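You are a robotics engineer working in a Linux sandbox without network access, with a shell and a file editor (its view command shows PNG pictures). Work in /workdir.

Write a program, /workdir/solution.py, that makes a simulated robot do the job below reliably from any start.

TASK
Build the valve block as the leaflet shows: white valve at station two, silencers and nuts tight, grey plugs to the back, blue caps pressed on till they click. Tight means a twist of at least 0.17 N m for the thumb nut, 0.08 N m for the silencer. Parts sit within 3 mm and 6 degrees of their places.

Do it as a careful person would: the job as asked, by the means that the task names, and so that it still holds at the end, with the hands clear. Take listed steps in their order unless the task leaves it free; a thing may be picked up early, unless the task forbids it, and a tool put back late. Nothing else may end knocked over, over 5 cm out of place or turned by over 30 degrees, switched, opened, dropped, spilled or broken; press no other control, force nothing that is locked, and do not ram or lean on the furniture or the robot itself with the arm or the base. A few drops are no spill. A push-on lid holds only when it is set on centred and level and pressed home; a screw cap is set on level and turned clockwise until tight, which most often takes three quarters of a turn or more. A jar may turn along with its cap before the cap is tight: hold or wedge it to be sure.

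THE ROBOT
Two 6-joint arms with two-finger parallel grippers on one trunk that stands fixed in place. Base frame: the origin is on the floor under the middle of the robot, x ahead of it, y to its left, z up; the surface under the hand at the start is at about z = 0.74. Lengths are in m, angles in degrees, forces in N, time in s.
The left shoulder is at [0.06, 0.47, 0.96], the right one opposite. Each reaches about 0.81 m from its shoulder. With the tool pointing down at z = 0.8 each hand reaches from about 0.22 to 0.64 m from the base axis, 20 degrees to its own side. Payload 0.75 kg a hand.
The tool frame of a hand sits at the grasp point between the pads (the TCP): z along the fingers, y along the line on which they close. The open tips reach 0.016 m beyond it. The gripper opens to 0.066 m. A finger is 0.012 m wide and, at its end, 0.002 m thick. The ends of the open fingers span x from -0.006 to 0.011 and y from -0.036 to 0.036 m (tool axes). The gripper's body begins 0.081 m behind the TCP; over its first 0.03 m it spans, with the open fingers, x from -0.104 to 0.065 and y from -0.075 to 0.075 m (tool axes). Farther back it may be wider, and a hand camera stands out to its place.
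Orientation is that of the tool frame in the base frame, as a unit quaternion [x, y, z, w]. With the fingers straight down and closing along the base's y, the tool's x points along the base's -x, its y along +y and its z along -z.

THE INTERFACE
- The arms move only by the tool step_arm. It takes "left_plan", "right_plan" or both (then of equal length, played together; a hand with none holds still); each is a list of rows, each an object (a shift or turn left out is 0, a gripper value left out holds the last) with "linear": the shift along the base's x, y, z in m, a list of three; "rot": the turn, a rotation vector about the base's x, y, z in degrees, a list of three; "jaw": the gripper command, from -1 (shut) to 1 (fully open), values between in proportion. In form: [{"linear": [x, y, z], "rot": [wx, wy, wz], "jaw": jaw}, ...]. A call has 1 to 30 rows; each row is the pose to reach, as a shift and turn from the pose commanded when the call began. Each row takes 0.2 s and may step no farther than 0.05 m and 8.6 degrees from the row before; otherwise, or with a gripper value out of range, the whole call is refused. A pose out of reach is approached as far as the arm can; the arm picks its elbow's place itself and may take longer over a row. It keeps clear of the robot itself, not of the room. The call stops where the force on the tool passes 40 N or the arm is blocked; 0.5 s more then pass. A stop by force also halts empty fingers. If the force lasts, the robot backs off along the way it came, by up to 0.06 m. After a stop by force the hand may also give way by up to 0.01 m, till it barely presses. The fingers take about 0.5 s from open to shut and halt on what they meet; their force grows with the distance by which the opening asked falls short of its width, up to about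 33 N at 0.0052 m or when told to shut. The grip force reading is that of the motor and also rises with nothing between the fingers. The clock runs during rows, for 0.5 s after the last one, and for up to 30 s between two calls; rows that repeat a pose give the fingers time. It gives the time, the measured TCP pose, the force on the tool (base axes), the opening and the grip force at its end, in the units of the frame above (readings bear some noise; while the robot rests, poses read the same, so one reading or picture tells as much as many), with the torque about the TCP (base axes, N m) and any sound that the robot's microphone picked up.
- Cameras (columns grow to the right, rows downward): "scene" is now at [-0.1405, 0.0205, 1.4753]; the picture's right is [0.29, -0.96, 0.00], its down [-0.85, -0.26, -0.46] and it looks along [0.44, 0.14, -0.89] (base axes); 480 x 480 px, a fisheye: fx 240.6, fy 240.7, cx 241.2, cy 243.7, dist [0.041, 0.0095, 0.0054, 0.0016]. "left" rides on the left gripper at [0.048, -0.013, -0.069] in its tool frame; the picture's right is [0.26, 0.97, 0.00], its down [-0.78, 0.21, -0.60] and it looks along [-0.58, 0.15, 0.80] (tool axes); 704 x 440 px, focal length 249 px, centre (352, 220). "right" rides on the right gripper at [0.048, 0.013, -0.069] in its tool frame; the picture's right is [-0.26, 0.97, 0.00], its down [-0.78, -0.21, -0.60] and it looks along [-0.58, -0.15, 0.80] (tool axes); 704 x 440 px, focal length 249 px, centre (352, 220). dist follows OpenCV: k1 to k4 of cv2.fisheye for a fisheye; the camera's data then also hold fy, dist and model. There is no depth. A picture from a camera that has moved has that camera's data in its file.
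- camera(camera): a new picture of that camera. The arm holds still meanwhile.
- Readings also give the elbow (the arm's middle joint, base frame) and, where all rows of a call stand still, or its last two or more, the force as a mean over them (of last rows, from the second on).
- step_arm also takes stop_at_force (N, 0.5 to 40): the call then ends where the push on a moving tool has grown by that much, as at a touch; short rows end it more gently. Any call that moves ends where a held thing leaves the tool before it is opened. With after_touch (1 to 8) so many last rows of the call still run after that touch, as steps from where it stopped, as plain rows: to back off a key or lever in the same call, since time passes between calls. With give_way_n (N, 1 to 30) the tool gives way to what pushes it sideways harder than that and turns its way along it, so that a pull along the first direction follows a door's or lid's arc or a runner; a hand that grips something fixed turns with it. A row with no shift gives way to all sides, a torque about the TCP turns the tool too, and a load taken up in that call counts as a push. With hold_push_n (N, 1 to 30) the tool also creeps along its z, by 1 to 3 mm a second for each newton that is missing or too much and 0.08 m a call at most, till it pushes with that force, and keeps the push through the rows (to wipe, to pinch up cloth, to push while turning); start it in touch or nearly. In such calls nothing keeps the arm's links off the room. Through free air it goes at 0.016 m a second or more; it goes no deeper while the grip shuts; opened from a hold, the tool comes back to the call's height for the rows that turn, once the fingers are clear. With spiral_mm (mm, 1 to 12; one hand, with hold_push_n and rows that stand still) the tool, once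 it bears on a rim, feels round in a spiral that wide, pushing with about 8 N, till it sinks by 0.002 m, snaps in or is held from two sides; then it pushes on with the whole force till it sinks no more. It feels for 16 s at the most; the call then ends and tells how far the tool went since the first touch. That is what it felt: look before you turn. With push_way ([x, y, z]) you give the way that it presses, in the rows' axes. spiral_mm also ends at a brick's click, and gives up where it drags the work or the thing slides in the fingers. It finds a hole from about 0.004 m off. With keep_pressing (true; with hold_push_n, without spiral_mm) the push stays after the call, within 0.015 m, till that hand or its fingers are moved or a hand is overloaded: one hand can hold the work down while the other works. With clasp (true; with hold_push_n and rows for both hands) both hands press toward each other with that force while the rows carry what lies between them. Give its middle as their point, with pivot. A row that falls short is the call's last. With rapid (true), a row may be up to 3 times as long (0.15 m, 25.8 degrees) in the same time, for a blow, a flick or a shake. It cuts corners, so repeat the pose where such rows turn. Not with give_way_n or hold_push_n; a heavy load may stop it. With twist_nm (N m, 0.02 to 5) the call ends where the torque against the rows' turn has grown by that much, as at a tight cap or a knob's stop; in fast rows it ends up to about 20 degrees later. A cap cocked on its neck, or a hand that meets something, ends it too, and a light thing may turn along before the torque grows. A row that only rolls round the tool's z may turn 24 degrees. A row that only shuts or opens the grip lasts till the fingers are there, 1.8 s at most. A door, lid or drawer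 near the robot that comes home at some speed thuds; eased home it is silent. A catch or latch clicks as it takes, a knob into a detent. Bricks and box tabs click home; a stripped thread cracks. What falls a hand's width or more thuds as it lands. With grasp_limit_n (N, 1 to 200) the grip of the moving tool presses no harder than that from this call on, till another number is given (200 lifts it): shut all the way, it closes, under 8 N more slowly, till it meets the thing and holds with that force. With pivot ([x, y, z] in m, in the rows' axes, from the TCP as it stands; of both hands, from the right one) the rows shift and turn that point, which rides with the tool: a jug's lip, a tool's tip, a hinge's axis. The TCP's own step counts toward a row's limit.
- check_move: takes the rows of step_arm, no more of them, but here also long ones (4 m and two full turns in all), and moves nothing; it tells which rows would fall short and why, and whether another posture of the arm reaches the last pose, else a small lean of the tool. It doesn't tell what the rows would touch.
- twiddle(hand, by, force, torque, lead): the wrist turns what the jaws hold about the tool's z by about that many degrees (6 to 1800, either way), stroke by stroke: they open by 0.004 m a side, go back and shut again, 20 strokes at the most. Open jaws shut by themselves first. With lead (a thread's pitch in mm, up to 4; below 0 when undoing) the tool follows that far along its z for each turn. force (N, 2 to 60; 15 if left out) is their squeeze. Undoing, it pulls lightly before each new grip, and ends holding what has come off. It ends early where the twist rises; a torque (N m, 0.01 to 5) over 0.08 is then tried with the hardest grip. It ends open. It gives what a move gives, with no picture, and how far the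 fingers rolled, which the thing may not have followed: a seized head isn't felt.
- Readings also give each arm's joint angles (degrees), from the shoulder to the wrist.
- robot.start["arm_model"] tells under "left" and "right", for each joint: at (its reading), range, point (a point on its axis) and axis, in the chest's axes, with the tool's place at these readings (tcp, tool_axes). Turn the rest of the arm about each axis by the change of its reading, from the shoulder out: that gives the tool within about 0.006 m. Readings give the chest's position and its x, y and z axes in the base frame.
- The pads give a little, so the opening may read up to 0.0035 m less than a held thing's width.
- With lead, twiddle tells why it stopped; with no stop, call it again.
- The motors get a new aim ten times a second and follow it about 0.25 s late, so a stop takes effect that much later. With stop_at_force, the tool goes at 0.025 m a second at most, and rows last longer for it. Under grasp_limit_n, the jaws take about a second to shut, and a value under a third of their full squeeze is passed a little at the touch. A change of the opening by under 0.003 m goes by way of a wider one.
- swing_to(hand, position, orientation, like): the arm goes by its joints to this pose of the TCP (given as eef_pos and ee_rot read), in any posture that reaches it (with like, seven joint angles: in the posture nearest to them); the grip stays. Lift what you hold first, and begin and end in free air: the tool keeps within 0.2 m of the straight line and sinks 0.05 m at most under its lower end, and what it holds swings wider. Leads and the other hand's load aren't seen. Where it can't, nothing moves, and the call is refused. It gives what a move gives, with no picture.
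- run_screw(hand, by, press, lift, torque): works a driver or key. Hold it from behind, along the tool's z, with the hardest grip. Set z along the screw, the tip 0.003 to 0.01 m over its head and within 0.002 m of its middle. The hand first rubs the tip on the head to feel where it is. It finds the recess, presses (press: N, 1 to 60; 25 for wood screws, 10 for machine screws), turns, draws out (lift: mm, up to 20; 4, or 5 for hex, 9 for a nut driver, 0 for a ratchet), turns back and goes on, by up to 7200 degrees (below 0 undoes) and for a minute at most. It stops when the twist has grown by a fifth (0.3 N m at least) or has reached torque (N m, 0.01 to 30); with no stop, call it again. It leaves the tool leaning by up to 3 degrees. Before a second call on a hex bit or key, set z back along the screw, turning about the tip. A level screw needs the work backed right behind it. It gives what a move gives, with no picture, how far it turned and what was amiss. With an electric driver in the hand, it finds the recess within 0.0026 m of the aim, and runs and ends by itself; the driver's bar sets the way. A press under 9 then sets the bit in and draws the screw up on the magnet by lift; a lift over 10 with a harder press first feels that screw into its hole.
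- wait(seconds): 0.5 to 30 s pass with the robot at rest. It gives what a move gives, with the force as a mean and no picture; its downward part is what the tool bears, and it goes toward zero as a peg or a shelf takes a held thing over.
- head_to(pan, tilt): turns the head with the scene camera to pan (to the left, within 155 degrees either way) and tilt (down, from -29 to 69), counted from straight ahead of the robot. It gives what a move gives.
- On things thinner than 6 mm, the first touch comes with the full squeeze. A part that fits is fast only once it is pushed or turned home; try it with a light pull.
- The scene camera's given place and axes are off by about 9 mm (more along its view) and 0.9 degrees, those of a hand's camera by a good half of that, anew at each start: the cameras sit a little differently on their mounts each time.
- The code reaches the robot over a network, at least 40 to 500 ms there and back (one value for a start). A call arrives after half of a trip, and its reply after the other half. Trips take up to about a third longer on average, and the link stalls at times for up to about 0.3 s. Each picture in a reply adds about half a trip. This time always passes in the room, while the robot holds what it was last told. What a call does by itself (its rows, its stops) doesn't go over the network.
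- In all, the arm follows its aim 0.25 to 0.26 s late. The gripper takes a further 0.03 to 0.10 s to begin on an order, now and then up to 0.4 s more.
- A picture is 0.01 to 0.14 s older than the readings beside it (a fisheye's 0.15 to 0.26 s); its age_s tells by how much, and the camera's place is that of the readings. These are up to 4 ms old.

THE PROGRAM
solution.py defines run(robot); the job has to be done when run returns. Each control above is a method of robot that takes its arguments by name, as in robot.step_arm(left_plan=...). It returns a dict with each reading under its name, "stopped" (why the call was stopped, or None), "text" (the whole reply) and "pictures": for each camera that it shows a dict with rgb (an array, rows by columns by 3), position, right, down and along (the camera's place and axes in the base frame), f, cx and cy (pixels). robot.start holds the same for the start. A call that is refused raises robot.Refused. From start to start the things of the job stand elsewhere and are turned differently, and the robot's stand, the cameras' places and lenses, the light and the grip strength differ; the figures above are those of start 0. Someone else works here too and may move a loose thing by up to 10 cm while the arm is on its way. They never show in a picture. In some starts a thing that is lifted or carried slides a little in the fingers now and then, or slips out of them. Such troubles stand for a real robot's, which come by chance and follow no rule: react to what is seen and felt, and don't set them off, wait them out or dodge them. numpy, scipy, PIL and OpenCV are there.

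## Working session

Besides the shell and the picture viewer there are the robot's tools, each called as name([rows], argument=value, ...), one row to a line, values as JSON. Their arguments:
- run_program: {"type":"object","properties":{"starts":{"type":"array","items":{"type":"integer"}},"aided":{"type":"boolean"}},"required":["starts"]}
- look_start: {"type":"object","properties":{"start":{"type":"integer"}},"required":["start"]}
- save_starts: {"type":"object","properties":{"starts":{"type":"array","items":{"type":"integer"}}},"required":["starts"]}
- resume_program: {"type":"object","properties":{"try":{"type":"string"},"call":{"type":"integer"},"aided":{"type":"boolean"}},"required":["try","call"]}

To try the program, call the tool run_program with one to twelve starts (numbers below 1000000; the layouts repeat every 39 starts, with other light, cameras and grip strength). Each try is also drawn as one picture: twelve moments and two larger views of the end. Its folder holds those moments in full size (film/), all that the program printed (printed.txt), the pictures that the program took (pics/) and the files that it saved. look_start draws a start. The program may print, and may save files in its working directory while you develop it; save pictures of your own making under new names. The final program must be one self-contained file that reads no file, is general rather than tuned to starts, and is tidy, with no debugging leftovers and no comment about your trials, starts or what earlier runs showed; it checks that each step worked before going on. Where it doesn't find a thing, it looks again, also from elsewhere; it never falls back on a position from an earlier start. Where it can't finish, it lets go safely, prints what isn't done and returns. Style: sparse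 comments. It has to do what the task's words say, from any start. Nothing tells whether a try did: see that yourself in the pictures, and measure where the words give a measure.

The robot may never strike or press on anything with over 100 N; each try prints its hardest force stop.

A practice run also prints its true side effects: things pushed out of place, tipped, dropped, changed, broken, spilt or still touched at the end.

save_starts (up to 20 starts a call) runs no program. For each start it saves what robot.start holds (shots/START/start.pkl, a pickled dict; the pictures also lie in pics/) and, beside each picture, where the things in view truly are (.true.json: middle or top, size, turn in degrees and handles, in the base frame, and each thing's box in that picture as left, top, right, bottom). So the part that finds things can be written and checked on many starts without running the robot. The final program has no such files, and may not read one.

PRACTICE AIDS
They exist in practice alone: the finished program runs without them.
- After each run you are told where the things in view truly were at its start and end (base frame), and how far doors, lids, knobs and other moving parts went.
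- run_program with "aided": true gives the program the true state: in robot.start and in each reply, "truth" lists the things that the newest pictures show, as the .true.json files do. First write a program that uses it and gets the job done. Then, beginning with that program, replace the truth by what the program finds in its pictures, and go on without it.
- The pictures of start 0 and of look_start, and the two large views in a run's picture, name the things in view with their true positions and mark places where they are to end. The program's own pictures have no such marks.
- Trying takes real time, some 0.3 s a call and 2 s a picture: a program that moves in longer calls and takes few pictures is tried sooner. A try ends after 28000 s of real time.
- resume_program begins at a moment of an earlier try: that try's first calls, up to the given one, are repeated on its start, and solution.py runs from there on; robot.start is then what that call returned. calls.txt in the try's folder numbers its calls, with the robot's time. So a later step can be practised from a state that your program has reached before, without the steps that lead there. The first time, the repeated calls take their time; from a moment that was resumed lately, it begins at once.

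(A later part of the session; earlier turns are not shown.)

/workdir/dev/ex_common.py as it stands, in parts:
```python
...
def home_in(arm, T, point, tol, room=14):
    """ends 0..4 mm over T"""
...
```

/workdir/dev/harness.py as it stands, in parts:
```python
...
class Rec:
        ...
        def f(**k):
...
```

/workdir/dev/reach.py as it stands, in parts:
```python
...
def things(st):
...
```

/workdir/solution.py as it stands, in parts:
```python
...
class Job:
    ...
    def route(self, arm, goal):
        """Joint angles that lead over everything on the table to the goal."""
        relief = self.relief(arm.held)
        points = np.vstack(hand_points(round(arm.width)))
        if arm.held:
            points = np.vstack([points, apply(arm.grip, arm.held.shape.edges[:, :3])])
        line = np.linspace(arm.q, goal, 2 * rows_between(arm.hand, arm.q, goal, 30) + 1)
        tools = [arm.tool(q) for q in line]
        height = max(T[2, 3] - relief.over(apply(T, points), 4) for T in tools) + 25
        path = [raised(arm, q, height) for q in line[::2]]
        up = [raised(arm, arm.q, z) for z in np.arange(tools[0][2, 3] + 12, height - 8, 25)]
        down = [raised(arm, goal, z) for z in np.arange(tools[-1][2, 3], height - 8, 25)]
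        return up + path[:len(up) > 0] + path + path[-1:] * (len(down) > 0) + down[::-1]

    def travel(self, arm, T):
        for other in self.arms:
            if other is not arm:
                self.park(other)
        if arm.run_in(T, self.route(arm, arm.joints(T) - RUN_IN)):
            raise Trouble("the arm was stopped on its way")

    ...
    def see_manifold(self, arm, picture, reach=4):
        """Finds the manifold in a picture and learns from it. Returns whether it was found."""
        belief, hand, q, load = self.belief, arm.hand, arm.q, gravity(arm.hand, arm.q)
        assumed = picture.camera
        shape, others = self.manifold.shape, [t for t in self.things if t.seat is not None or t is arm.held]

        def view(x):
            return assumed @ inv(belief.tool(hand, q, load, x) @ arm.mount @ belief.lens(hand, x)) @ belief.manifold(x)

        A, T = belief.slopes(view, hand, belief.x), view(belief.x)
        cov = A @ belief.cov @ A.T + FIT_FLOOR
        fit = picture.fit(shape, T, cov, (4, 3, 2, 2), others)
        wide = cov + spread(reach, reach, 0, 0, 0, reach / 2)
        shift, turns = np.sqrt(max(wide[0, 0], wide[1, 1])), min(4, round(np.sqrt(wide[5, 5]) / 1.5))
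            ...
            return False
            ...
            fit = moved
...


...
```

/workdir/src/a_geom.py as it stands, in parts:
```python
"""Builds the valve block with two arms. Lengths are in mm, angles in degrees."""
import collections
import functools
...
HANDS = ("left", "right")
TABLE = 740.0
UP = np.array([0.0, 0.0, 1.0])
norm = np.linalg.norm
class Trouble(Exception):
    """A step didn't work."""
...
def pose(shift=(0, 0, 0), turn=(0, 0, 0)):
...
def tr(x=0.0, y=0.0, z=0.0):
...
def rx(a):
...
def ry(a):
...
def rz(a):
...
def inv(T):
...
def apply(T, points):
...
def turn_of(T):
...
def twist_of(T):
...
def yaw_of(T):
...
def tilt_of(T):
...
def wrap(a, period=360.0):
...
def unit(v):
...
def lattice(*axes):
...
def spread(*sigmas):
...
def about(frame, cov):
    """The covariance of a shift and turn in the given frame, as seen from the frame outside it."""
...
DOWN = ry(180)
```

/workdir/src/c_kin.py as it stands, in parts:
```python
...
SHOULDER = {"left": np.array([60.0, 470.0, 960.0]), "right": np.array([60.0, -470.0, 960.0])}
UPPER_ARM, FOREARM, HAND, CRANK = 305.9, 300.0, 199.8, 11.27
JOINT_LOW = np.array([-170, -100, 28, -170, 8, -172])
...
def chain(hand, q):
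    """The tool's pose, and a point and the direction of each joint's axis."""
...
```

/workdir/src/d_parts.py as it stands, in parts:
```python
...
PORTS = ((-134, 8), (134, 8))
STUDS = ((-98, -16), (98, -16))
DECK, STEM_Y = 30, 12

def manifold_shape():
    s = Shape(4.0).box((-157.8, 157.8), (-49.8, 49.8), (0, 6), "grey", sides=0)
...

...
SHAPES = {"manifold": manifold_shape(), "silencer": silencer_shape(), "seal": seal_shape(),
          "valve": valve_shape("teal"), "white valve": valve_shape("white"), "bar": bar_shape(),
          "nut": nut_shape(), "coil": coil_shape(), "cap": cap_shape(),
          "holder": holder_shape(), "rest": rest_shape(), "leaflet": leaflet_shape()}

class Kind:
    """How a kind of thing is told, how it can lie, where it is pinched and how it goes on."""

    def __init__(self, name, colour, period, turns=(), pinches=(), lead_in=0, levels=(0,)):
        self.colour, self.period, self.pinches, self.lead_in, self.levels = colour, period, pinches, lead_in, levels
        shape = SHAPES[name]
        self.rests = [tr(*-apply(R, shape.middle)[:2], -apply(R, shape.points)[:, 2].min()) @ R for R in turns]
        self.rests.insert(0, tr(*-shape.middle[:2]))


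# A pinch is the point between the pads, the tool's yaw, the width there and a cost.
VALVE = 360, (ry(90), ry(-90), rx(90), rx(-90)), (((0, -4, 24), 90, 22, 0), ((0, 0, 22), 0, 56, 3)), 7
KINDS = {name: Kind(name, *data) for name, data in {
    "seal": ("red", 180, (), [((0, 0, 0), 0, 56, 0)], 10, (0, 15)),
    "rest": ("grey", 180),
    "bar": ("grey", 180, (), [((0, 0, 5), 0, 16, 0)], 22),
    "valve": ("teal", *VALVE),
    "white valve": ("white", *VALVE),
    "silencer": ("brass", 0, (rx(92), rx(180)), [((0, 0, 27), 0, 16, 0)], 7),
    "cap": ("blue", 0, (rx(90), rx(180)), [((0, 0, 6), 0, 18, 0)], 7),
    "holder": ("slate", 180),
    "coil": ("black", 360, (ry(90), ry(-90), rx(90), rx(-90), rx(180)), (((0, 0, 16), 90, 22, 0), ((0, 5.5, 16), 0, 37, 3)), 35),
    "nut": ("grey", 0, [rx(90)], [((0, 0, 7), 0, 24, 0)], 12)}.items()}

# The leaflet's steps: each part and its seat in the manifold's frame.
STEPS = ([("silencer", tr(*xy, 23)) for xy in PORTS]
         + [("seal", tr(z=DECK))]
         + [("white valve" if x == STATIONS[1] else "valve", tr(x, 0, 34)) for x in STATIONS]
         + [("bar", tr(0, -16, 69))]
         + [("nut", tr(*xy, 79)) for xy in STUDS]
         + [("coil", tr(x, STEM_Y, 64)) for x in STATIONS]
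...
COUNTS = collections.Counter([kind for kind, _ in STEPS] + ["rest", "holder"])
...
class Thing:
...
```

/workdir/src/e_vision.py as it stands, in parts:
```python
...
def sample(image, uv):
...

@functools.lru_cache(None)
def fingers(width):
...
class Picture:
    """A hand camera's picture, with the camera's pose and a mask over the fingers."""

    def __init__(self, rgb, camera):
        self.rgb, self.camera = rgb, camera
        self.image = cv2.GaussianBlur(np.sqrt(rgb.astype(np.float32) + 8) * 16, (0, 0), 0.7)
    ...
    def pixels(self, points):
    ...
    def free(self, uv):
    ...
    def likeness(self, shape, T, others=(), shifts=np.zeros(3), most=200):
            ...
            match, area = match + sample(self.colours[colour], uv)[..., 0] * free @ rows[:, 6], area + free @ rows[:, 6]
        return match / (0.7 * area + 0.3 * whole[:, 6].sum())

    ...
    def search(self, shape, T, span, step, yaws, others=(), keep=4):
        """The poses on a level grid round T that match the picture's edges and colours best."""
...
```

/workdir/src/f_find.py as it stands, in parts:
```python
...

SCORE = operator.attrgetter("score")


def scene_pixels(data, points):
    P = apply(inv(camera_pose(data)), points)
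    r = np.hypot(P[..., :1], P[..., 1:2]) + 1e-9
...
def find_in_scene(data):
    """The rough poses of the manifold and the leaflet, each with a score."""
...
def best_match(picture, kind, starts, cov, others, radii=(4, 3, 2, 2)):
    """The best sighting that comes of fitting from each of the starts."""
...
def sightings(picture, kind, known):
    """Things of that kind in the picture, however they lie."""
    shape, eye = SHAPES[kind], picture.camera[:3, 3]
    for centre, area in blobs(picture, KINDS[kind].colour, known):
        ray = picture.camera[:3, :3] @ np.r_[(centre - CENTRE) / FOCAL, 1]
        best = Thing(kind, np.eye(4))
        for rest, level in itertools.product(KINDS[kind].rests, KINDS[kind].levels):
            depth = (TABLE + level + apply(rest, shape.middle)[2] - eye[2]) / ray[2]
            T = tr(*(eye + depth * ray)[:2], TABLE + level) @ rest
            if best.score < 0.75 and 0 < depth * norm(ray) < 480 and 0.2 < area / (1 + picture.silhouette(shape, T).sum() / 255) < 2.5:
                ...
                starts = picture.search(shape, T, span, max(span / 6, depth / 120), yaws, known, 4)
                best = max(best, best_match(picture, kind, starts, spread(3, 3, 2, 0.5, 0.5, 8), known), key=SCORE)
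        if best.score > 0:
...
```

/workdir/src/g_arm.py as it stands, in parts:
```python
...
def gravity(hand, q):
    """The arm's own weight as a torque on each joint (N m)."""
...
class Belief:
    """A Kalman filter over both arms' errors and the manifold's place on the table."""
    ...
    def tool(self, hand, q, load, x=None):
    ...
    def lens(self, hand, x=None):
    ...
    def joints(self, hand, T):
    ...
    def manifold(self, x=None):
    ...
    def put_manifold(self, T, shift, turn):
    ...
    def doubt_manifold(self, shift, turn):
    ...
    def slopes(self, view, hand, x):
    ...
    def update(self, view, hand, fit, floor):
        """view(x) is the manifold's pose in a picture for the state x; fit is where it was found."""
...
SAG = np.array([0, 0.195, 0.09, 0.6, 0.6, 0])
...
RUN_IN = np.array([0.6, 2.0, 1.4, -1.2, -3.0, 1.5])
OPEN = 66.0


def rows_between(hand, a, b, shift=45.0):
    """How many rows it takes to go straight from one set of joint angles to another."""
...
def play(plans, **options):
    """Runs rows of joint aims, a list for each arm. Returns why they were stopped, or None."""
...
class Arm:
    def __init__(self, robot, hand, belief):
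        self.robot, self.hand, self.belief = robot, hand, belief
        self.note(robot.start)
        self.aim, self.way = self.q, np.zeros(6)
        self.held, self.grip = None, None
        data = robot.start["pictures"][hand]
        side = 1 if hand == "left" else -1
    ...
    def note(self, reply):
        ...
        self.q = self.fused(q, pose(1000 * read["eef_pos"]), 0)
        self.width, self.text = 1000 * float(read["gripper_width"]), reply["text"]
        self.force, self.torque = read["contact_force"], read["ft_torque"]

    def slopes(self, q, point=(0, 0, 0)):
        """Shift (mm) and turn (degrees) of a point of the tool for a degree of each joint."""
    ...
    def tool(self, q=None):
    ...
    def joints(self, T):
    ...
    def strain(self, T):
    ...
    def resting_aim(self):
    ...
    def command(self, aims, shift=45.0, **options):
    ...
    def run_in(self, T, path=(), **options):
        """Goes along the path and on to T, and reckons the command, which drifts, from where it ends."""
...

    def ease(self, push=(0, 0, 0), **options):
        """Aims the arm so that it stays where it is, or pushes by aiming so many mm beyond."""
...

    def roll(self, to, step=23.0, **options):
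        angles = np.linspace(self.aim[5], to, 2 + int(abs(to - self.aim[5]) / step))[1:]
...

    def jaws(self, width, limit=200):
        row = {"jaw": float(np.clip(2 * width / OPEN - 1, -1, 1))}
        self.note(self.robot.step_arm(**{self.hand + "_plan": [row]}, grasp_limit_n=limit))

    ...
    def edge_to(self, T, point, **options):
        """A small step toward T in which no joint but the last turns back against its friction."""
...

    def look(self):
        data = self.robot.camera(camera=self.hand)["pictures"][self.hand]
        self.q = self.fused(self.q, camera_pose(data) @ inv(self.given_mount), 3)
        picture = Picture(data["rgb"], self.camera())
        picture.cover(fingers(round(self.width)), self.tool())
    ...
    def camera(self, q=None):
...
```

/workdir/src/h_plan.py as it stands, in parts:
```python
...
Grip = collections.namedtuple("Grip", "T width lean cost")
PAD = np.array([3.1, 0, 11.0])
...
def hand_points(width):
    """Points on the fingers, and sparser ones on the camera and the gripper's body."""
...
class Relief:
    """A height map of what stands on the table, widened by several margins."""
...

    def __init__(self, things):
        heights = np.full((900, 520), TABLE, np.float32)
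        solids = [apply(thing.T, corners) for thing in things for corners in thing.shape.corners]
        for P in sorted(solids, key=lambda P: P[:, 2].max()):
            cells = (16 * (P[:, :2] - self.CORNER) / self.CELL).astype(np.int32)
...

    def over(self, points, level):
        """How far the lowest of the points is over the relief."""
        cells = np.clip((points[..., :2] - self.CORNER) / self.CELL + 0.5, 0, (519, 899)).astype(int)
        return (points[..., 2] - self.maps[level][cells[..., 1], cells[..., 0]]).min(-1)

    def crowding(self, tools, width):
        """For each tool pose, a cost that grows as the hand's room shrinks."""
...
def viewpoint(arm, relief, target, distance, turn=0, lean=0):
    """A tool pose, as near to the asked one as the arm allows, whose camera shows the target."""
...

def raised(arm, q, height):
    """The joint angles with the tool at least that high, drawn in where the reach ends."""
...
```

View /tmp/a.png

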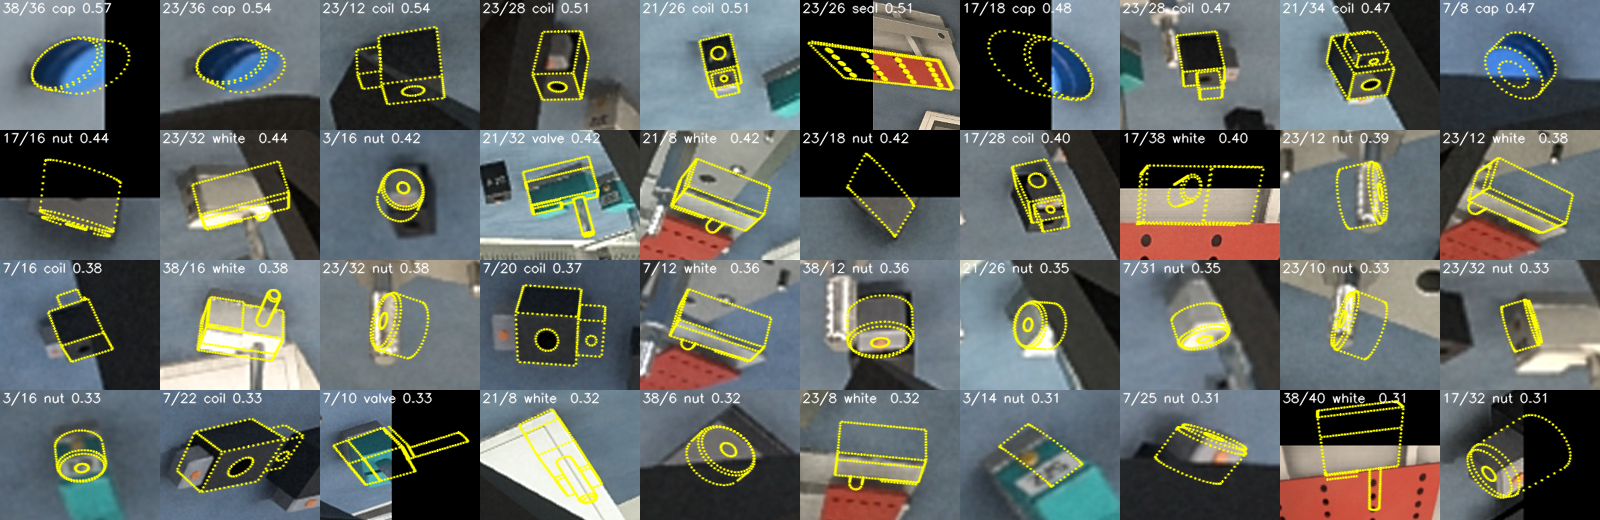

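```bash
cd /workdir; python - <<'E'
s=open('src/e_vision.py').read()
s=s.replace('(0.7 * area + 0.3 * whole[:, 6].sum())','(0.5 * area + 0.5 * whole[:, 6].sum())')
open('src/e_vision.py','w').write(s)

s=open('src/f_find.py').read()
s=s.replace('''    shape, eye = SHAPES[kind], picture.camera[:3, 3]
    for centre''','''    shape, eye = SHAPES[kind], picture.camera[:3, 3]
    for thing in known:
        if (kind, thing.kind) in ALONGSIDE and norm(thing.middle() - eye) < 400:
            T = tr(*thing.T[:2, 3], TABLE + ALONGSIDE[kind, thing.kind]) @ rz(yaw_of(thing.T))
            starts = [picture.search(shape, T @ tr(y=y), 12, 2, (-3, 0, 3), known, 1) for y in range(-48, 49, 24)]
            yield best_match(picture, kind, sum(starts, []), LYING, known)
    for centre''').replace('spread(3, 3, 2, 0.5, 0.5, 8)','LYING')
s=s.replace('''attrgetter("score")
''','''attrgetter("score")
LYING = spread(3, 3, 2, 0.5, 0.5, 8)
# The rest is also sought under the seal and the bar on the rest, at these heights.
ALONGSIDE = {("rest", "seal"): 0, ("bar", "rest"): 15}
''')
open('src/f_find.py','w').write(s)

s=open('src/d_parts.py').read()
a=s.index('class Kind:'); b=s.index("# The leaflet's steps")
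s=s[:a]+'''class Kind:
    """A kind of thing: its colour, the turn after which it looks the same, and how it can lie."""

    def __init__(self, name, colour, period, turns=(), levels=(0,)):
        self.colour, self.period, self.levels = colour, period, levels
        shape = SHAPES[name]
        self.rests = [tr(*-apply(R, shape.middle)[:2], -apply(R, shape.points)[:, 2].min()) @ R for R in turns]
        self.rests.insert(0, tr(*-shape.middle[:2]))


SIDES = [ry(90), ry(-90), rx(90), rx(-90)]
KINDS = {row[0]: Kind(*row) for row in (
    ("seal", "red", 180, [], (0, 15)), ("rest", "grey", 180), ("bar", "grey", 180), ("valve", "teal", 360, SIDES),
    ("white valve", "white", 360, SIDES), ("silencer", "brass", 0, [rx(92), rx(180)]), ("holder", "slate", 180),
    ("cap", "blue", 0, [rx(90), rx(180)]), ("coil", "black", 360, SIDES + [rx(180)]), ("nut", "grey", 0, [rx(90)]))}
# Where a part is pinched: the point between the pads, the tool's yaw, the width there and a cost.
PINCHES = {"silencer": [((0, 0, 27), 0, 16, 0)], "seal": [((0, 0, 0), 0, 56, 0)], "bar": [((0, 0, 5), 0, 16, 0)],
           "valve": [((0, -4, 24), 90, 22, 0), ((0, 0, 22), 0, 56, 2)], "nut": [((0, 0, 7), 0, 24, 0)],
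           "coil": [((0, 0, 16), 90, 22, 0), ((0, 5.5, 16), 0, 37, 2)], "cap": [((0, 0, 6), 0, 18, 0)]}
# How far over its seat a part meets its pin, stud or port, and how low it must sink to be on it.
ENTRIES = {"silencer": (7, 5.7), "seal": (10, 6), "valve": (7, 3.5), "bar": (22, 6), "nut": (12, 9),
           "coil": (35, 6), "cap": (7, 6)}
PINCHES["white valve"], ENTRIES["white valve"] = PINCHES["valve"], ENTRIES["valve"]
TWISTS = {"silencer": 0.1, "nut": 0.21}

'''+s[b:]
open('src/d_parts.py','w').write(s)

s=open('src/g_arm.py').read()
a=s.index('    def ease('); b=s.index('    def roll(')
s=s[:a]+'''    def ease(self, push=0.0):
        """Aims the arm so that it stays where it is and bears down with so many newtons."""
        self.way = np.zeros(6)
        torques = -push * np.degrees(self.slopes(self.q, PAD)[2]) / 1000
        return self.command([self.resting_aim() + SAG * torques] * 2)

    def raised(self, q, height):
        """The joint angles with the tool at least that high, drawn in where the reach ends."""
        T = self.tool(q)
        if T[2, 3] >= height:
            return q
        T[2, 3] = height
        inward = pose(unit((SHOULDER[self.hand] - apply(T, (0, 0, -HAND))) * [1, 1, 0]))
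        while (up := self.joints(T))[2] < min(JOINT_LOW[2], q[2] - 2):
            T = inward @ T
        return np.r_[up[:5], q[5] + wrap(up[5] - q[5])]

    def lift(self, by):
        heights = self.tool()[2, 3] + np.r_[np.arange(4, by, 12), by, by]
        return self.move([self.raised(self.q, z) for z in heights])

'''+s[b:]
s=s.replace('''    def jaws(self, width, limit=200):''','''    def jaws(self, width):''').replace('[row]}, grasp_limit_n=limit))','[row]}))')
s=s.replace('''    def look(self):''','''    def home_in(self, T, point, tolerance):
        """Comes down till a point of the tool is just over its place in T, anew if it strays."""
        miss = self.miss(T, point)
        for attempt in range(5):
            if attempt or norm(miss[:2]) > 3 or norm(miss[3:]) > 1.5 or not 8 < -miss[2] < 22:
                if self.run_in(tr(z=14) @ T):
                    raise Trouble("the hand met something")
            for _ in range(12):
                miss = self.miss(T, point)
                if -miss[2] < 4 and norm(miss[:2]) < tolerance * (1 + attempt / 3):
                    return
                if -miss[2] < 1:
                    break
                if self.edge_to(tr(z=max(2, -0.6 * miss[2] - 1)) @ T, point):
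                    raise Trouble("the hand met something")

    def sink(self, T, point, beyond=2):
        """Goes down toward T in short steps till something bears the tool."""
        lag, height = 0, -self.miss(T, point)[2]
        while lag < 4 and height > -beyond:
            step, before = np.clip(height + 1, 3, 6), height
            self.edge_to(tr(z=height - step - 0.5) @ T, point)
            height = -self.miss(T, point)[2]
            lag = max(0, lag + step - (before - height) - 0.5)

    def look(self):''').replace('OPEN = 66.0\n','OPEN = 66.0\nPAD = np.array([3.1, 0, 14.0])\n')
open('src/g_arm.py','w').write(s)

s=open('src/h_plan.py').read()
s=s[:s.index('def raised(')]
a=s.index('Grip = '); b=s.index('@functools')
s=s[:a]+'''Grip = collections.namedtuple("Grip", "T width cost")
Move = collections.namedtuple("Move", "thing arm grip place seat")
HANDLING = 14.0


'''+s[b:]
s=s.replace('''    def over(self, points, level):
        """How far the lowest of the points is over the relief."""
        cells = np.clip((points[..., :2] - self.CORNER) / self.CELL + 0.5, 0, (519, 899)).astype(int)
        return (points[..., 2] - self.maps[level][cells[..., 1], cells[..., 0]]).min(-1)
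''','''    def cells(self, points):
        cells = np.clip((points[..., :2] - self.CORNER) / self.CELL + 0.5, 0, (519, 899)).astype(int)
        return cells[..., 1], cells[..., 0]

    def over(self, points, level):
        """How far the lowest of the points is over the relief."""
        return (points[..., 2] - self.maps[level][self.cells(points)]).min(-1)

    def room(self, points):
        """How far each point is from the nearest thing, seen from above."""
        return self.CELL * cv2.distanceTransform(np.uint8(self.maps[0] == TABLE), cv2.DIST_L2, 5)[self.cells(points)]
''').replace('''    def __init__(self, things):
        heights = np.full((900, 520), TABLE, np.float32)
        solids = [apply(thing.T, corners) for thing in things for corners in thing.shape.corners]
''','''    def __init__(self, things, solids=()):
        heights = np.full((900, 520), TABLE, np.float32)
        solids = [*solids, *(apply(thing.T, corners) for thing in things for corners in thing.shape.corners)]
''')
s+='''def pinches(centre, yaws, width, cost, pad=PAD):
    return [Grip(tr(*centre) @ rz(yaw) @ DOWN @ ry(lean) @ tr(*-pad), width, cost) for yaw in yaws for lean in np.arange(-180, 180, 7.5)]


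@functools.lru_cache(None)
def grips_for(kind):
    turns, pad = np.arange(0, 360, 180 if KINDS[kind].period else 30), PAD * [kind not in TWISTS, 1, 1]
    return [grip for centre, yaw, width, cost in PINCHES[kind] for grip in pinches(centre, yaw + turns, width, cost, pad)]


def grip_costs(arms, grips, T, relief=None, play=0, lean=58):
    """For each arm and grip, the cost of holding a part at T and of opening the jaws by play there."""
    tools, widths, costs = (np.array(column) for column in zip(*grips))
    tools = T @ tools
    leans = np.degrees(np.arccos(np.clip(-tools[:, 2, 2], -1, 1)))
    table = np.full((len(arms), len(grips)), np.inf)
    for width in np.unique(widths):
        k = np.flatnonzero((widths == width) & (leans < lean) & (abs(tools[:, 2, 1]) < 0.2))
        table[:, k] = [np.maximum(arm.strain(tools[k]), arm.strain(tr(z=40) @ tools[k])) for arm in arms]
        k = k[np.isfinite(table[:, k]).any(0)]
        table[:, k] += costs[k] + (leans[k] / 10) ** 2 + (relief.crowding(tools[k], min(OPEN, width + play)) if relief else 0)
    return table


def seat_costs(arms, kind, manifold, seat, relief=None):
    """The poses in which a part fills its seat, and the costs of the grips in each."""
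    seats = [seat @ rz(a) for a in range(0, 360, KINDS[kind].period or 30)]
    return seats, np.array([grip_costs(arms, grips_for(kind), manifold @ T, relief, 6, 1 if kind in TWISTS else 40) for T in seats])
'''
open('src/h_plan.py','w').write(s)
E
cat > src/i_bench.py <<'E'


# ---------------------------------------------------------------- the bench

PARK = {"left": tr(300, 620, 1000) @ DOWN, "right": tr(300, -620, 1000) @ DOWN}
FIT_FLOOR = spread(0.25, 0.25, 0.25, 0.08, 0.08, 0.08)
# Views from the manifold toward an arm's own side: x, y, distance, turn and lean.
WRIST_VIEWS = ((0, 0, 280, 0, 0), (0, 90, 220, -60, 0), (0, 100, 200, 70, 0), (0, 30, 220, 0, 35))
TABLE_VIEWS = ((-170, 60, 280, 0, 0), (-110, 330, 280, 0, 0), (60, 350, 280, 0, 0), (150, 130, 280, 0, 0))


class Bench:
    """What is known of the things on the table, and how the arms move among them and look at them."""

    def __init__(self, robot):
        self.robot, self.belief = robot, Belief()
        self.arms = [Arm(robot, hand, self.belief) for hand in HANDS]
        self.manifold = Thing("manifold", np.eye(4))
        self.things, self.table_points, self.last_loss = [self.manifold], None, None

    def others(self, *without):
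        return [t for t in self.things if t not in without]

    def loose(self, kind=None):
        return [t for t in self.things if t.seat is None and t.kind in PINCHES and kind in (None, t.kind)]

    def follow_manifold(self):
        self.manifold.T = self.belief.manifold()
        for thing in self.things:
            if thing.seat is not None:
                thing.T = self.manifold.T @ thing.seat

    def route(self, arm, goal):
        """Joint angles that lead over everything on the table to the goal."""
        relief = Relief(self.others(arm.held))
        points = np.vstack(hand_points(round(arm.width)))
        if arm.held:
            points = np.vstack([points, apply(arm.grip, arm.held.shape.edges[:, :3])])
        line = np.linspace(arm.q, goal, 2 * rows_between(arm.hand, arm.q, goal, 30) + 1)
        tools = [arm.tool(q) for q in line]
        height = max(T[2, 3] - relief.over(apply(T, points), 4) for T in tools) + 25
        path = [arm.raised(q, height) for q in line[::2]]
        up = [arm.raised(arm.q, z) for z in np.arange(tools[0][2, 3] + 12, height - 8, 25)]
        down = [arm.raised(goal, z) for z in np.arange(tools[-1][2, 3], height - 8, 25)]
        return up + path[:len(up) > 0] + path + path[-1:] * (len(down) > 0) + down[::-1]

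    def travel(self, arm, T):
        for other in self.arms:
            if other is not arm:
                self.park(other)
        if arm.run_in(T, self.route(arm, arm.joints(T) - RUN_IN)):
            raise Trouble("the arm was stopped on its way")

    def park(self, arm):
        if norm((arm.tool() - PARK[arm.hand])[:3, 3]) > 70 and arm.move(self.route(arm, arm.joints(PARK[arm.hand]))):
            raise Trouble("the arm was stopped on its way")

    def view(self, target, distance=260, turn=0, lean=0, arm=None):
        """Takes a picture of a point, with the nearer arm unless one is given."""
        arm = arm or min(self.arms, key=lambda a: norm(target - SHOULDER[a.hand]))
        T = viewpoint(arm, Relief(self.others(arm.held)), target, distance, turn, lean)
        if T is not None:
            self.travel(arm, T)
            if not arm.held and arm.width < OPEN - 3:
                arm.jaws(OPEN)
        return arm.look()

    def tour(self, views):
        for arm, side in zip(self.arms, (1, -1)):
            for x, y, distance, turn, lean in views:
                yield self.view(self.manifold.T[:3, 3] + (x, side * y, 15), distance, side * turn, lean, arm)

    def see_manifold(self, picture, reach=4):
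        """Finds the manifold in a picture and learns from it. Returns whether it was found."""
        belief, arm, q, assumed = self.belief, picture.arm, picture.q, picture.camera
        shape, others = self.manifold.shape, [t for t in self.things if t.seat is not None or t is arm.held]
        load = gravity(arm.hand, q)

        def view(x):
            return assumed @ inv(belief.tool(arm.hand, q, load, x) @ arm.mount @ belief.lens(arm.hand, x)) @ belief.manifold(x)

        A, T = belief.slopes(view, arm.hand, belief.x), view(belief.x)
        cov = A @ belief.cov @ A.T + FIT_FLOOR
        fit = picture.fit(shape, T, cov, (4, 3, 2, 2), others)
        wide = cov + spread(reach, reach, 0, 0, 0, reach / 2)
        shift, turns = np.sqrt(max(wide[0, 0], wide[1, 1])), min(15, round(np.sqrt(wide[5, 5]) / 1.5))
        radii = (10, 8, 6, 4, 3, 2, 2, 2) if shift > 8 else (6, 4, 3, 2, 2, 2)
        starts = picture.search(shape, T, 2.7 * shift, 3, 3 * np.arange(-turns, turns + 1), others)
        moved = max((picture.fit(shape, T, wide, radii, others, start) for start in starts + [T]), key=lambda f: f.quality)
        if max(fit.quality, moved.quality) < 0.5 or moved.seen < 30 + 3 * reach:
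            return False
        if moved.quality > fit.quality + 0.04:
            belief.doubt_manifold(reach, reach / 2)
            fit = moved
        belief.update(view, arm.hand, fit, FIT_FLOOR)
        self.follow_manifold()
        picture.camera = arm.camera(q)
        return True

    def find_manifold(self, arm=None):
        for turn in (0, 50, -50):
            picture = self.view(self.manifold.T[:3, 3], 280, turn, arm=arm)
            if self.see_manifold(picture) or self.see_manifold(picture, 40):
                return
        raise Trouble("the manifold wasn't found")

    def face_manifold(self, pictures):
        """Tells the manifold's front from its back by where the dark ports show."""
        ports, brighter = np.c_[PORTS, [DECK] * 2], 0
        for picture in pictures:
            here, there = (picture.pixels(apply(self.manifold.T @ rz(a), ports)) for a in (0, 180))
            both = picture.free(here) & picture.free(there[::-1])
            brighter += (sample(picture.image, here) - sample(picture.image, there[::-1]))[both].sum()
        if brighter > 0:
            self.belief.put_manifold(self.manifold.T @ rz(180), 0, 0)
            self.follow_manifold()

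    def overview(self):
        """Parks both arms and finds the manifold and the leaflet with the scene camera."""
        lines = {arm: (arm.q, arm.joints(PARK[arm.hand])) for arm in self.arms}
        rows = max(rows_between(arm.hand, *line) for arm, line in lines.items()) + 1
        play({arm: list(np.linspace(*line, rows + 1)[1:]) for arm, line in lines.items()})
        for pan, tilt in ((0, 50), (20, 60), (-20, 40)):
            self.robot.head_to(pan=pan, tilt=tilt)
            (T, score), leaflet = find_in_scene(self.robot.camera(camera="scene")["pictures"]["scene"])
            if score > 0.7:
                self.belief.put_manifold(T, 14, 2)
                self.follow_manifold()
                return Thing("leaflet", *leaflet)
        raise Trouble("the manifold wasn't found")

    def survey(self):
        leaflet = self.overview()
        self.things.append(leaflet)
        behind, pictures = inv(self.manifold.T) @ leaflet.T, []
        for picture in self.tour(WRIST_VIEWS + TABLE_VIEWS):
            pictures.append(picture)
            if self.see_manifold(picture) and len(pictures) <= len(WRIST_VIEWS):
                self.face_manifold(pictures[-1:])
        leaflet.T = self.manifold.T @ rz(180 * (yaw_of(self.manifold.T) > 0)) @ behind
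        for picture in pictures:
            picture.camera = picture.arm.camera(picture.q)
        self.face_manifold(pictures)
        self.gather(pictures, KINDS)
        self.find_missing()
        hull = ConvexHull([t.middle()[:2] for t in self.things]).equations
        grid = lattice(range(270, 700, 10), range(-500, 501, 10), [TABLE])
        self.table_points = grid[(grid[:, :2] @ hull[:, :2].T + hull[:, 2] < 10).all(1)]

    def lacking(self, kind):
        return COUNTS[kind] - sum(t.kind == kind for t in self.things)

    def gather(self, pictures, kinds):
        """Takes the best sightings for the things that aren't known yet."""
        for kind in kinds:
            found = [thing for picture in pictures for thing in sightings(picture, kind, self.things)]
            for thing in sorted(found, key=SCORE, reverse=True):
                apart = all(norm(thing.middle() - t.middle()) > 16 for t in self.things)
                if self.lacking(kind) and apart and thing.score > 0.4:
                    self.things.append(thing)

    def forget(self, thing):
        self.things.remove(thing)
        self.last_loss = np.r_[thing.middle()[:2], TABLE]

    def find_missing(self):
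        """Looks for lost parts, first where the last one went missing and then all over the table."""
        near = () if self.last_loss is None else ((260, 0), (260, 80), (260, -80), (340, 0))
        wide = [(x + dx, y + dy, 240, turn, 0) for dx, dy, turn in ((0, 0, 0), (-50, 90, 60), (50, -60, -60)) for x, y, *_ in TABLE_VIEWS]
        pictures = itertools.chain((self.view(self.last_loss, *how) for how in near), self.tour(wide))
        while missing := [kind for kind in KINDS if kind in PINCHES and self.lacking(kind)]:
            picture = next(pictures, None)
            if picture is None:
                raise Trouble(f"a {missing[0]} wasn't found")
            self.gather([picture], missing)

    def locate(self, picture, thing):
        """Finds a loose thing anew from close by. Returns whether it lies as it was thought to."""
        others, middle = self.others(thing), thing.middle()
        ray = (middle - picture.camera[:3, 3]) / (middle[2] - picture.camera[2, 3])
        yaws = (-6, -3, 0, 3, 6) if KINDS[thing.kind].period or tilt_of(thing.T) > 45 else [0]
        starts = [picture.search(thing.shape, pose(z * ray) @ thing.T, 12, 1.5, yaws, others, 1) for z in (-5, 0, 5)]
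        best = best_match(picture, thing.kind, sum(starts, []), spread(3, 3, 4, 1, 1, 5), others, (5, 4, 3, 2, 2, 2))
        nearby = [t for t in sightings(picture, thing.kind, others) if norm(t.middle() - middle) < 40 and t.score > best.score + 0.06]
        best = max([best] + nearby, key=SCORE)
        if best.score < 0.28:
            self.forget(thing)
            raise Trouble(f"the {thing.kind} isn't where it was")
        change = inv(thing.T) @ best.T
        if not KINDS[thing.kind].period and tilt_of(change) < 45:
            change = change @ rz(-yaw_of(change))
        thing.T = thing.T @ change
        return norm(thing.middle() - middle) < 16 and norm(turn_of(change)) < 12

    def see_held(self, picture):
        """Measures how the held part sits in the fingers."""
        arm = picture.arm
        thing, pads = arm.held, arm.tool() @ tr(*PAD)
        T = arm.tool() @ arm.grip
        cov = about(inv(T) @ pads, spread(2, 0.7, 2, 1.5, 4, 1.5))
        slides = [pads @ pose((x, 0, z), (0, a, 0)) @ inv(pads) @ T for x, z, a in lattice((0, -4, 4), (0, -4, 4), (0, -10, 10))]
        fits = [picture.fit(thing.shape, T, cov, (6, 4, 3, 2, 2, 2), start=start) for start in slides]
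        fit = max(fits, key=lambda f: f.quality + 0.04 * (f is fits[0]))
        if fit.quality < 0.3:
            raise Trouble(f"the {thing.kind} doesn't sit right in the fingers")
        thing.T = fit.T
        arm.grip = inv(arm.tool()) @ fit.T

    def off_seat(self, picture, thing):
        """A mounted part's pose as seen from its seat, or None if it doesn't show there."""
        others = self.others(thing)
        starts = [thing.T @ tr(z=z) @ rz(a) for z, a in ((0, 0), (4, 0), (8, 0), (0, 10), (0, -10))]
        fits = [picture.fit(thing.shape, T, spread(1, 1, 1.5, 1.5, 1.5, 4), (4, 3, 2, 2), others) for T in starts]
        fit = max(fits, key=lambda f: f.quality + 0.08 * (f is fits[0]))
        if fit.quality < 0.3:
            return None
        off = inv(thing.T) @ fit.T
        return off if KINDS[thing.kind].period else off @ rz(-yaw_of(off))
E
cat > src/j_job.py <<'E'


# ---------------------------------------------------------------- the job

PROBES = ((0, 0), (0, 0), (1.5, 0), (-1.5, 0), (0, 1.2), (0, -1.2))


class Job(Bench):
    def places(self, kind, rests, relief):
        """Poses in which a part could be set down on free parts of the table."""
        points, spots = self.table_points, []
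        room = relief.room(points) - min(SHAPES[kind].radius, 30)
        far = np.max([norm(points - SHOULDER[hand], axis=1) for hand in HANDS], axis=0)
        for k in np.argsort(far - 4 * np.minimum(room, 45)):
            if len(spots) < 8 and room[k] > 16 and all(norm(points[k] - spot) > 70 for spot in spots):
                spots.append(points[k])
        poses = [tr(*spot) @ rz(a) @ rest for spot in spots for a in range(0, 360, 30) for rest in rests]
        return [T for T in poses if relief.over(apply(T, SHAPES[kind].edges[:, :3]) * [1, 1, 0], 4) == -TABLE]

    def next_move(self, things, seat, lane=()):
        """The first move on the cheapest way to bring one of the things to the seat, or out of the lane."""
        kind, arms = things[0].kind, self.arms
        grips, relief = grips_for(kind), Relief(self.things)
        picks = np.array([grip_costs(arms, grips, t.T, Relief(self.others(t)), 12) for t in things])
        seats, ends = seat_costs(arms, kind, self.manifold.T, seat, relief)
        goals = [(None, T) for T in seats]
        if lane or (picks.min(0) + ends.min(0)).min() > HANDLING:
            rests = KINDS[kind].rests if max(tilt_of(t.T) for t in things) > 45 else KINDS[kind].rests[:1]
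            places = self.places(kind, rests, Relief(self.things, lane))
            stops = np.array([grip_costs(arms, grips, T, relief, 12) for T in places]).reshape(-1, 2, len(grips))
            onward = direct = np.minimum(ends.min(0), 100) if lane else ends.min(0)
            for _ in range(3):
                through = stops + HANDLING + (stops + onward).min((1, 2), keepdims=True)
                onward = np.minimum(direct, through.min(0, initial=np.inf))
            ends = np.vstack([ends + (np.inf if lane else 0), through])
            goals += [(T, None) for T in places]
        costs = picks[:, None] + ends
        if costs.min() == np.inf:
            raise Trouble(f"there is no way to handle the {kind}")
        thing, goal, arm, grip = np.unravel_index(costs.argmin(), costs.shape)
        return Move(things[thing], arms[arm], grips[grip], *goals[goal])

    def pick(self, arm, thing, grip):
        """Returns False, with the hand empty, if the thing turns out to lie otherwise."""
        relief, T = Relief(self.others(thing)), thing.T @ grip.T
        views = np.array([tr(z=up) @ T @ tr(z=-back) for up, back in ((10, 50), (30, 50), (60, 50), (50, 20), (40, 0))])
        self.travel(arm, views[np.argmin(np.isinf(arm.strain(views) + relief.crowding(tr(z=-10) @ views, OPEN)))])
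        arm.jaws(OPEN)
        if not self.locate(arm.look(), thing):
            return False
        openings = [min(OPEN, grip.width + play) for play in (24, 18, 12)]
        arm.jaws(min(openings, key=lambda width: relief.crowding((thing.T @ grip.T)[None], width)[0]))
        for _ in range(3):
            arm.home_in(tr(z=-2) @ thing.T @ grip.T, PAD, 1.3)
            fit = arm.look().fit(thing.shape, thing.T, spread(2, 2, 2, 1, 1, 1), (8, 6, 4, 3, 2, 2))
            if fit.quality < 0.35:
                arm.lift(40)
                return False
            thing.T = fit.T
            if norm(arm.miss(thing.T @ grip.T, PAD)[:3] / (1, 1, 1.5)) < 2.2:
                break
        arm.jaws(0)
        if abs(arm.width + 1 - grip.width) > 3.5:
            arm.jaws(openings[-1])
            arm.lift(40)
            return False
        pads = tr(*PAD)
        off = twist_of(inv(arm.tool() @ pads) @ thing.T @ grip.T @ pads) * [1, 0, 1, 0.5, 1, 0]
        arm.held, arm.grip = thing, pads @ pose(off[:3], off[3:]) @ inv(grip.T @ pads)
        if arm.lift(40) or arm.width < 5:
            raise Trouble(f"the {thing.kind} wasn't lifted")
        return True

    def let_go(self, arm, play):
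        arm.ease()
        arm.held.T = arm.tool() @ arm.grip
        arm.jaws(arm.width + play)
        arm.held = None
        arm.lift(55)

    def put(self, arm, place):
        self.travel(arm, tr(z=22) @ place @ inv(arm.grip))
        with contextlib.suppress(Trouble):
            self.see_held(arm.look())
        point = apply(arm.grip, arm.held.shape.middle)
        arm.home_in(tr(z=6) @ place @ inv(arm.grip), point, 4)
        arm.sink(pose(arm.miss(place @ inv(arm.grip), point)[:3] * [-1, -1, 0]) @ place @ inv(arm.grip), point, 8)
        self.let_go(arm, 13)

    def set_down(self, arm):
        relief, grip = Relief(self.others(arm.held)), Grip(inv(arm.grip), arm.width, 0)
        places = self.places(arm.held.kind, KINDS[arm.held.kind].rests, relief)
        self.put(arm, min(places, key=lambda T: grip_costs([arm], [grip], T, relief, 12)[0, 0] + tilt_of(T)))

    def aim_at_seat(self, arm, seat):
        """Looks at the held part and the manifold. Returns the tool's pose with the part on its seat."""
        picture = arm.look()
        self.see_held(picture)
        self.belief.doubt_manifold(0.5, 0.2)
        if not self.see_manifold(picture):
            raise Trouble("the manifold isn't where it was")
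        T = self.manifold.T @ seat
        if not KINDS[arm.held.kind].period:
            T = T @ rz(yaw_of(inv(T) @ arm.tool() @ arm.grip))
        return T @ inv(arm.grip)

    def insert(self, arm, seat):
        """Brings the held part onto its pins, stud or port."""
        kind = arm.held.kind
        lead_in, on = ENTRIES[kind]
        goal = self.manifold.T @ seat @ inv(arm.grip)
        for probe in PROBES:
            if kind in TWISTS:
                goal = goal @ rz(-160 - arm.joints(goal)[5])
            self.travel(arm, tr(z=lead_in + 16) @ goal)
            goal = self.aim_at_seat(arm, seat)
            if kind in TWISTS and (norm(arm.grip[:2, 3]) > 4 or tilt_of(DOWN @ arm.grip) > 7):
                raise Trouble(f"the {kind} sits askew in the fingers")
            aim = pose(goal[:3, :2] @ probe * [1, 1, 0]) @ goal
            arm.home_in(tr(z=lead_in) @ aim, arm.grip[:3, 3], 0.9)
            arm.sink(aim, arm.grip[:3, 3])
            miss = arm.miss(self.aim_at_seat(arm, seat), arm.grip[:3, 3])
            if -miss[2] < on and norm(miss[:2]) < 2.5 and self.make_fast(arm):
                return
            arm.lift(lead_in + 10)
        raise Trouble(f"the {kind} doesn't go on")

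    def make_fast(self, arm):
        """Presses a cap till it clicks, or starts a thread and tries it with a light pull."""
        if arm.held.kind == "cap":
            for push in (20, 26, 32):
                if arm.snapped:
                    break
                arm.ease(push)
            return arm.snapped
        if arm.held.kind in TWISTS:
            arm.ease(6)
            arm.roll(165, twist_nm=0.08)
            height = arm.tool()[2, 3]
            arm.lift(6)
            return arm.tool()[2, 3] < height + 3
        return True

    def tighten(self, arm, thing):
        """Turns a started thread stroke by stroke till it takes the twist that is asked."""
        centre, _, width, _ = PINCHES[thing.kind][0]
        point, seated = PAD * UP, False
        arm.held = None
        for stroke in range(16):
            arm.ease()
            arm.jaws(width + 6)
            arm.roll(-163)
            if stroke == 0 or seated:
                self.belief.doubt_manifold(0.5, 0.2)
                self.see_manifold(arm.look())
            T = thing.T @ tr(*centre) @ DOWN @ tr(*-point) @ tr(z=-1)
            T = T @ rz(-163 - arm.joints(T)[5])
            if norm(arm.miss(T, point)[:3] / (1, 1, 3)) > 1.3 or norm(arm.miss(T, point)[3:5]) > 1.5:
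                arm.home_in(tr(z=-2) @ T, point, 0.8)
                arm.ease()
            arm.jaws(0)
            if abs(arm.width + 1 - width) > 3.5:
                break
            stopped = arm.roll(-80, twist_nm=TWISTS[thing.kind]) if seated else arm.roll(165, twist_nm=0.07)
            if seated and stopped and "torque" in stopped:
                arm.held, arm.grip = thing, inv(arm.tool()) @ thing.T
                return
            seated = bool(stopped)
        thing.seat = None
        raise Trouble(f"the {thing.kind} doesn't come tight")

    def sits_well(self, picture, thing):
        self.belief.doubt_manifold(0.7, 0.3)
        self.see_manifold(picture)
        off = self.off_seat(picture, thing)
        return off is not None and norm(off[:3, 3]) < 2.7 and norm(turn_of(off)) < 4.5

    def fit_part(self, arm, seat):
        thing = arm.held
        arm.snapped = False
        self.insert(arm, seat)
        thing.seat = seat
        self.follow_manifold()
        if thing.kind in TWISTS:
            self.tighten(arm, thing)
        self.let_go(arm, 8)
        arm.jaws(OPEN)
        self.follow_manifold()
        views = (self.view(thing.middle(), 170, turn, arm=arm) for turn in (0, 60, -60))
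        if not any(self.sits_well(picture, thing) for picture in itertools.chain([arm.look()], views)):
            thing.seat = None
            raise Trouble(f"the {thing.kind} doesn't sit right")

    def advance(self, kind, seat):
        """Makes one move toward filling the seat. Returns whether it is filled."""
        move = self.next_move(self.loose(kind), seat)
        if not self.pick(move.arm, move.thing, move.grip):
            return False
        if move.seat is None:
            self.put(move.arm, move.place)
            return False
        self.fit_part(move.arm, move.seat)
        return True

    def lane(self, T):
        """The corners of the strip of table that the manifold sweeps on its way to T."""
        corners = lattice((-175, 175), (-75, 75), (0, 10))
        return np.vstack([apply(self.manifold.T, corners * [0.9, 0.6, 1]), apply(T, corners)])

    def in_lane(self, T, margin=0):
        planes = ConvexHull(self.lane(T)[:, :2]).equations
        return [t for t in self.others(self.manifold)
                if (apply(t.T, t.shape.edges[:, :3])[:, :2] @ planes[:, :2].T + planes[:, 2] < margin).all(1).any()]

    def best_site(self):
        """Where the manifold is best built up, counting the work of drawing it there."""
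        picks = {kind: [grip_costs(self.arms, grips_for(kind), t.T) for t in sorted(self.loose(kind), key=lambda t: t.T[1, 3])]
                 for kind in PINCHES}

        def work(T):
            way = norm((T - self.manifold.T)[:2, 3])
            if way and any(t.kind not in PINCHES for t in self.in_lane(T, -5)):
                return np.inf
            total = (way > 0) * (25 + way / 4 + HANDLING * len(self.in_lane(T)) + max(0, 440 - T[0, 3]))
            for kind in PINCHES:
                seats = sorted((seat for k, seat in STEPS if k == kind), key=lambda seat: (T @ seat)[1, 3])
                for pick, seat in zip(picks[kind], seats):
                    ends = seat_costs(self.arms, kind, T, seat)[1].min(0)
                    total += min((pick + ends).min() - min(pick.min(), 1e3), ends.min() + HANDLING + 6, 1e3)
            return total

        here = self.manifold.T
        square = np.clip(wrap(-90 - yaw_of(here), 180), -15, 15)
        sites = [tr(-pull, side * pull) @ here @ rz(square * min(1, pull / 60)) for pull, side in lattice(range(30, 200, 20), (-0.3, 0, 0.3))]
        return min([here] + sites, key=work)

    def drag(self, stud, by):
        """Draws one end of the manifold along by its post."""
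        grips, T = pinches((*stud, 52), range(0, 360, 15), 16, 0), self.manifold.T
        post = [c for c in self.manifold.shape.corners if norm(c[:, :2].mean(0) - stud) < 1]
        relief = Relief(self.others(self.manifold), [apply(T, c) for c in self.manifold.shape.corners if not any(c is p for p in post)])
        along = abs(np.array([(T @ grip.T)[:3, 1] for grip in grips]) @ unit(by))
        costs = grip_costs(self.arms, grips, T, relief, 18) + grip_costs(self.arms, grips, pose(by) @ T) / 3 + 60 * (1 - along)
        if costs.min() == np.inf:
            raise Trouble("the manifold is out of reach")
        k, n = np.unravel_index(costs.argmin(), costs.shape)
        arm, grip = self.arms[k], grips[n]
        self.travel(arm, tr(z=55) @ T @ grip.T)
        arm.jaws(40)
        if not self.see_manifold(arm.look()):
            raise Trouble("the manifold isn't where it was")
        arm.home_in(tr(z=-2) @ self.manifold.T @ grip.T, PAD, 2)
        arm.jaws(0)
        arm.ease()
        start = arm.tool()
        arm.move([arm.joints(pose(s * (by + 14 * unit(by))) @ start) for s in np.r_[np.linspace(0.1, 1, 10), 1]])
        arm.ease()
        moved = self.manifold.T[:3, :3].T @ -arm.miss(start, PAD)[:3]
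        arm.jaws(34)
        arm.lift(60)
        self.belief.put_manifold(self.manifold.T @ tr(moved[0], 0.63 * moved[1]) @ rz(0.23 * moved[1] * np.sign(stud[0])), 8, 3)
        self.follow_manifold()
        self.find_manifold(arm)

    def bring_manifold(self, site):
        """Clears the way or makes one pull toward the site. Returns whether the manifold is there."""
        ways = [apply(inv(self.manifold.T) @ site, (*stud, 0)) - (*stud, 0) for stud in STUDS]
        if max(abs(way[1]) for way in ways) < 12:
            return True
        if in_way := [t for t in self.in_lane(site) if t.kind in PINCHES]:
            seat = min((seat for kind, seat in STEPS if kind == in_way[0].kind), key=lambda s: norm((site @ s - in_way[0].T)[:2, 3]))
            move = self.next_move(in_way[:1], inv(self.manifold.T) @ site @ seat, [self.lane(site)])
            if self.pick(move.arm, move.thing, move.grip):
                self.put(move.arm, move.place)
            return False
        stud, (x, y, _) = max(zip(STUDS, ways), key=lambda pair: abs(pair[1][1]))
        y = np.clip(y * (0.8 if min(abs(way[1]) for way in ways) > 20 else 1), -65, 65)
        self.drag(stud, self.manifold.T[:3, :2] @ (np.clip(x, -0.5 * abs(y), 0.5 * abs(y)), y))
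        return False

    def recover(self):
        """Empties the hands and takes stock again."""
        for arm in self.arms:
            if arm.held and arm.width < 5:
                arm.held.T = arm.tool() @ arm.grip
                self.forget(arm.held)
                arm.held = None
            if arm.held:
                self.find_manifold(arm)
                self.set_down(arm)
            elif 5 < arm.width < 30:
                arm.jaws(arm.width + 8)
        self.find_manifold()
        self.find_missing()

    def persist(self, step, *arguments):
        """Repeats a step till it reports that it is through."""
        upset, troubles = False, 0
        for _ in range(30):
            try:
                if upset:
                    self.recover()
                upset = False
                if step(*arguments):
                    return
            except (Trouble, self.robot.Refused) as trouble:
                print(f"Trouble: {trouble}.")
                upset, troubles = True, troubles + 1
                if troubles > 6:
                    break
        raise Trouble("too many attempts have failed")

    def build(self):
        self.survey()
        self.persist(self.bring_manifold, self.best_site())
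        for kind, seat in STEPS:
            self.persist(self.advance, kind, seat)
E
sed -i 's/^import collections/import collections\nimport contextlib/' src/a_geom.py
python - <<'E'
s=open('/workdir/src/g_arm.py').read()
s=s.replace('''        picture = Picture(data["rgb"], self.camera())''','''        picture = Picture(data["rgb"], self.camera(), self, self.q)''')
s=s.replace('''        self.width, self.text = 1000 * float(read["gripper_width"]), reply["text"]
''','''        self.width = 1000 * float(read["gripper_width"])
        self.snapped |= "snap" in reply["text"]
''').replace('''        self.note(robot.start)''','''        self.snapped = False
        self.note(robot.start)''')
open('/workdir/src/g_arm.py','w').write(s)
s=open('/workdir/src/e_vision.py').read()
s=s.replace('''    def __init__(self, rgb, camera):
        self.rgb, self.camera = rgb, camera''','''    def __init__(self, rgb, camera, arm=None, q=None):
        self.rgb, self.camera, self.arm, self.q = rgb, camera, arm, q''')
open('/workdir/src/e_vision.py','w').write(s)
E
grep -h '>>' runs/02[2-5]*/out.txt | cut -d' ' -f5- | sed 's/row [0-9]*/row N/g' | cut -c1-170 | sort | uniq -c | sort -rn | head -14
```

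```text
      6 >> step_arm stopped in row N (right hand): the torque grew by the amount asked; the commanded pose is now the measured one ['stopped in row N (right hand): the torque gre
      2 >> step_arm stopped in row N (left hand): the held thing left the tool; the commanded pose is now the measured one ['stopped in row N (left hand): the held thing left the
      1 >> step_arm None ['heard: snap']
      1 >> step_arm None ["right hand out of reach, approached as far as the arm can: row N (row N: the arm would meet the robot's body; short by 0.003 m and 0.0 degrees)"]
```

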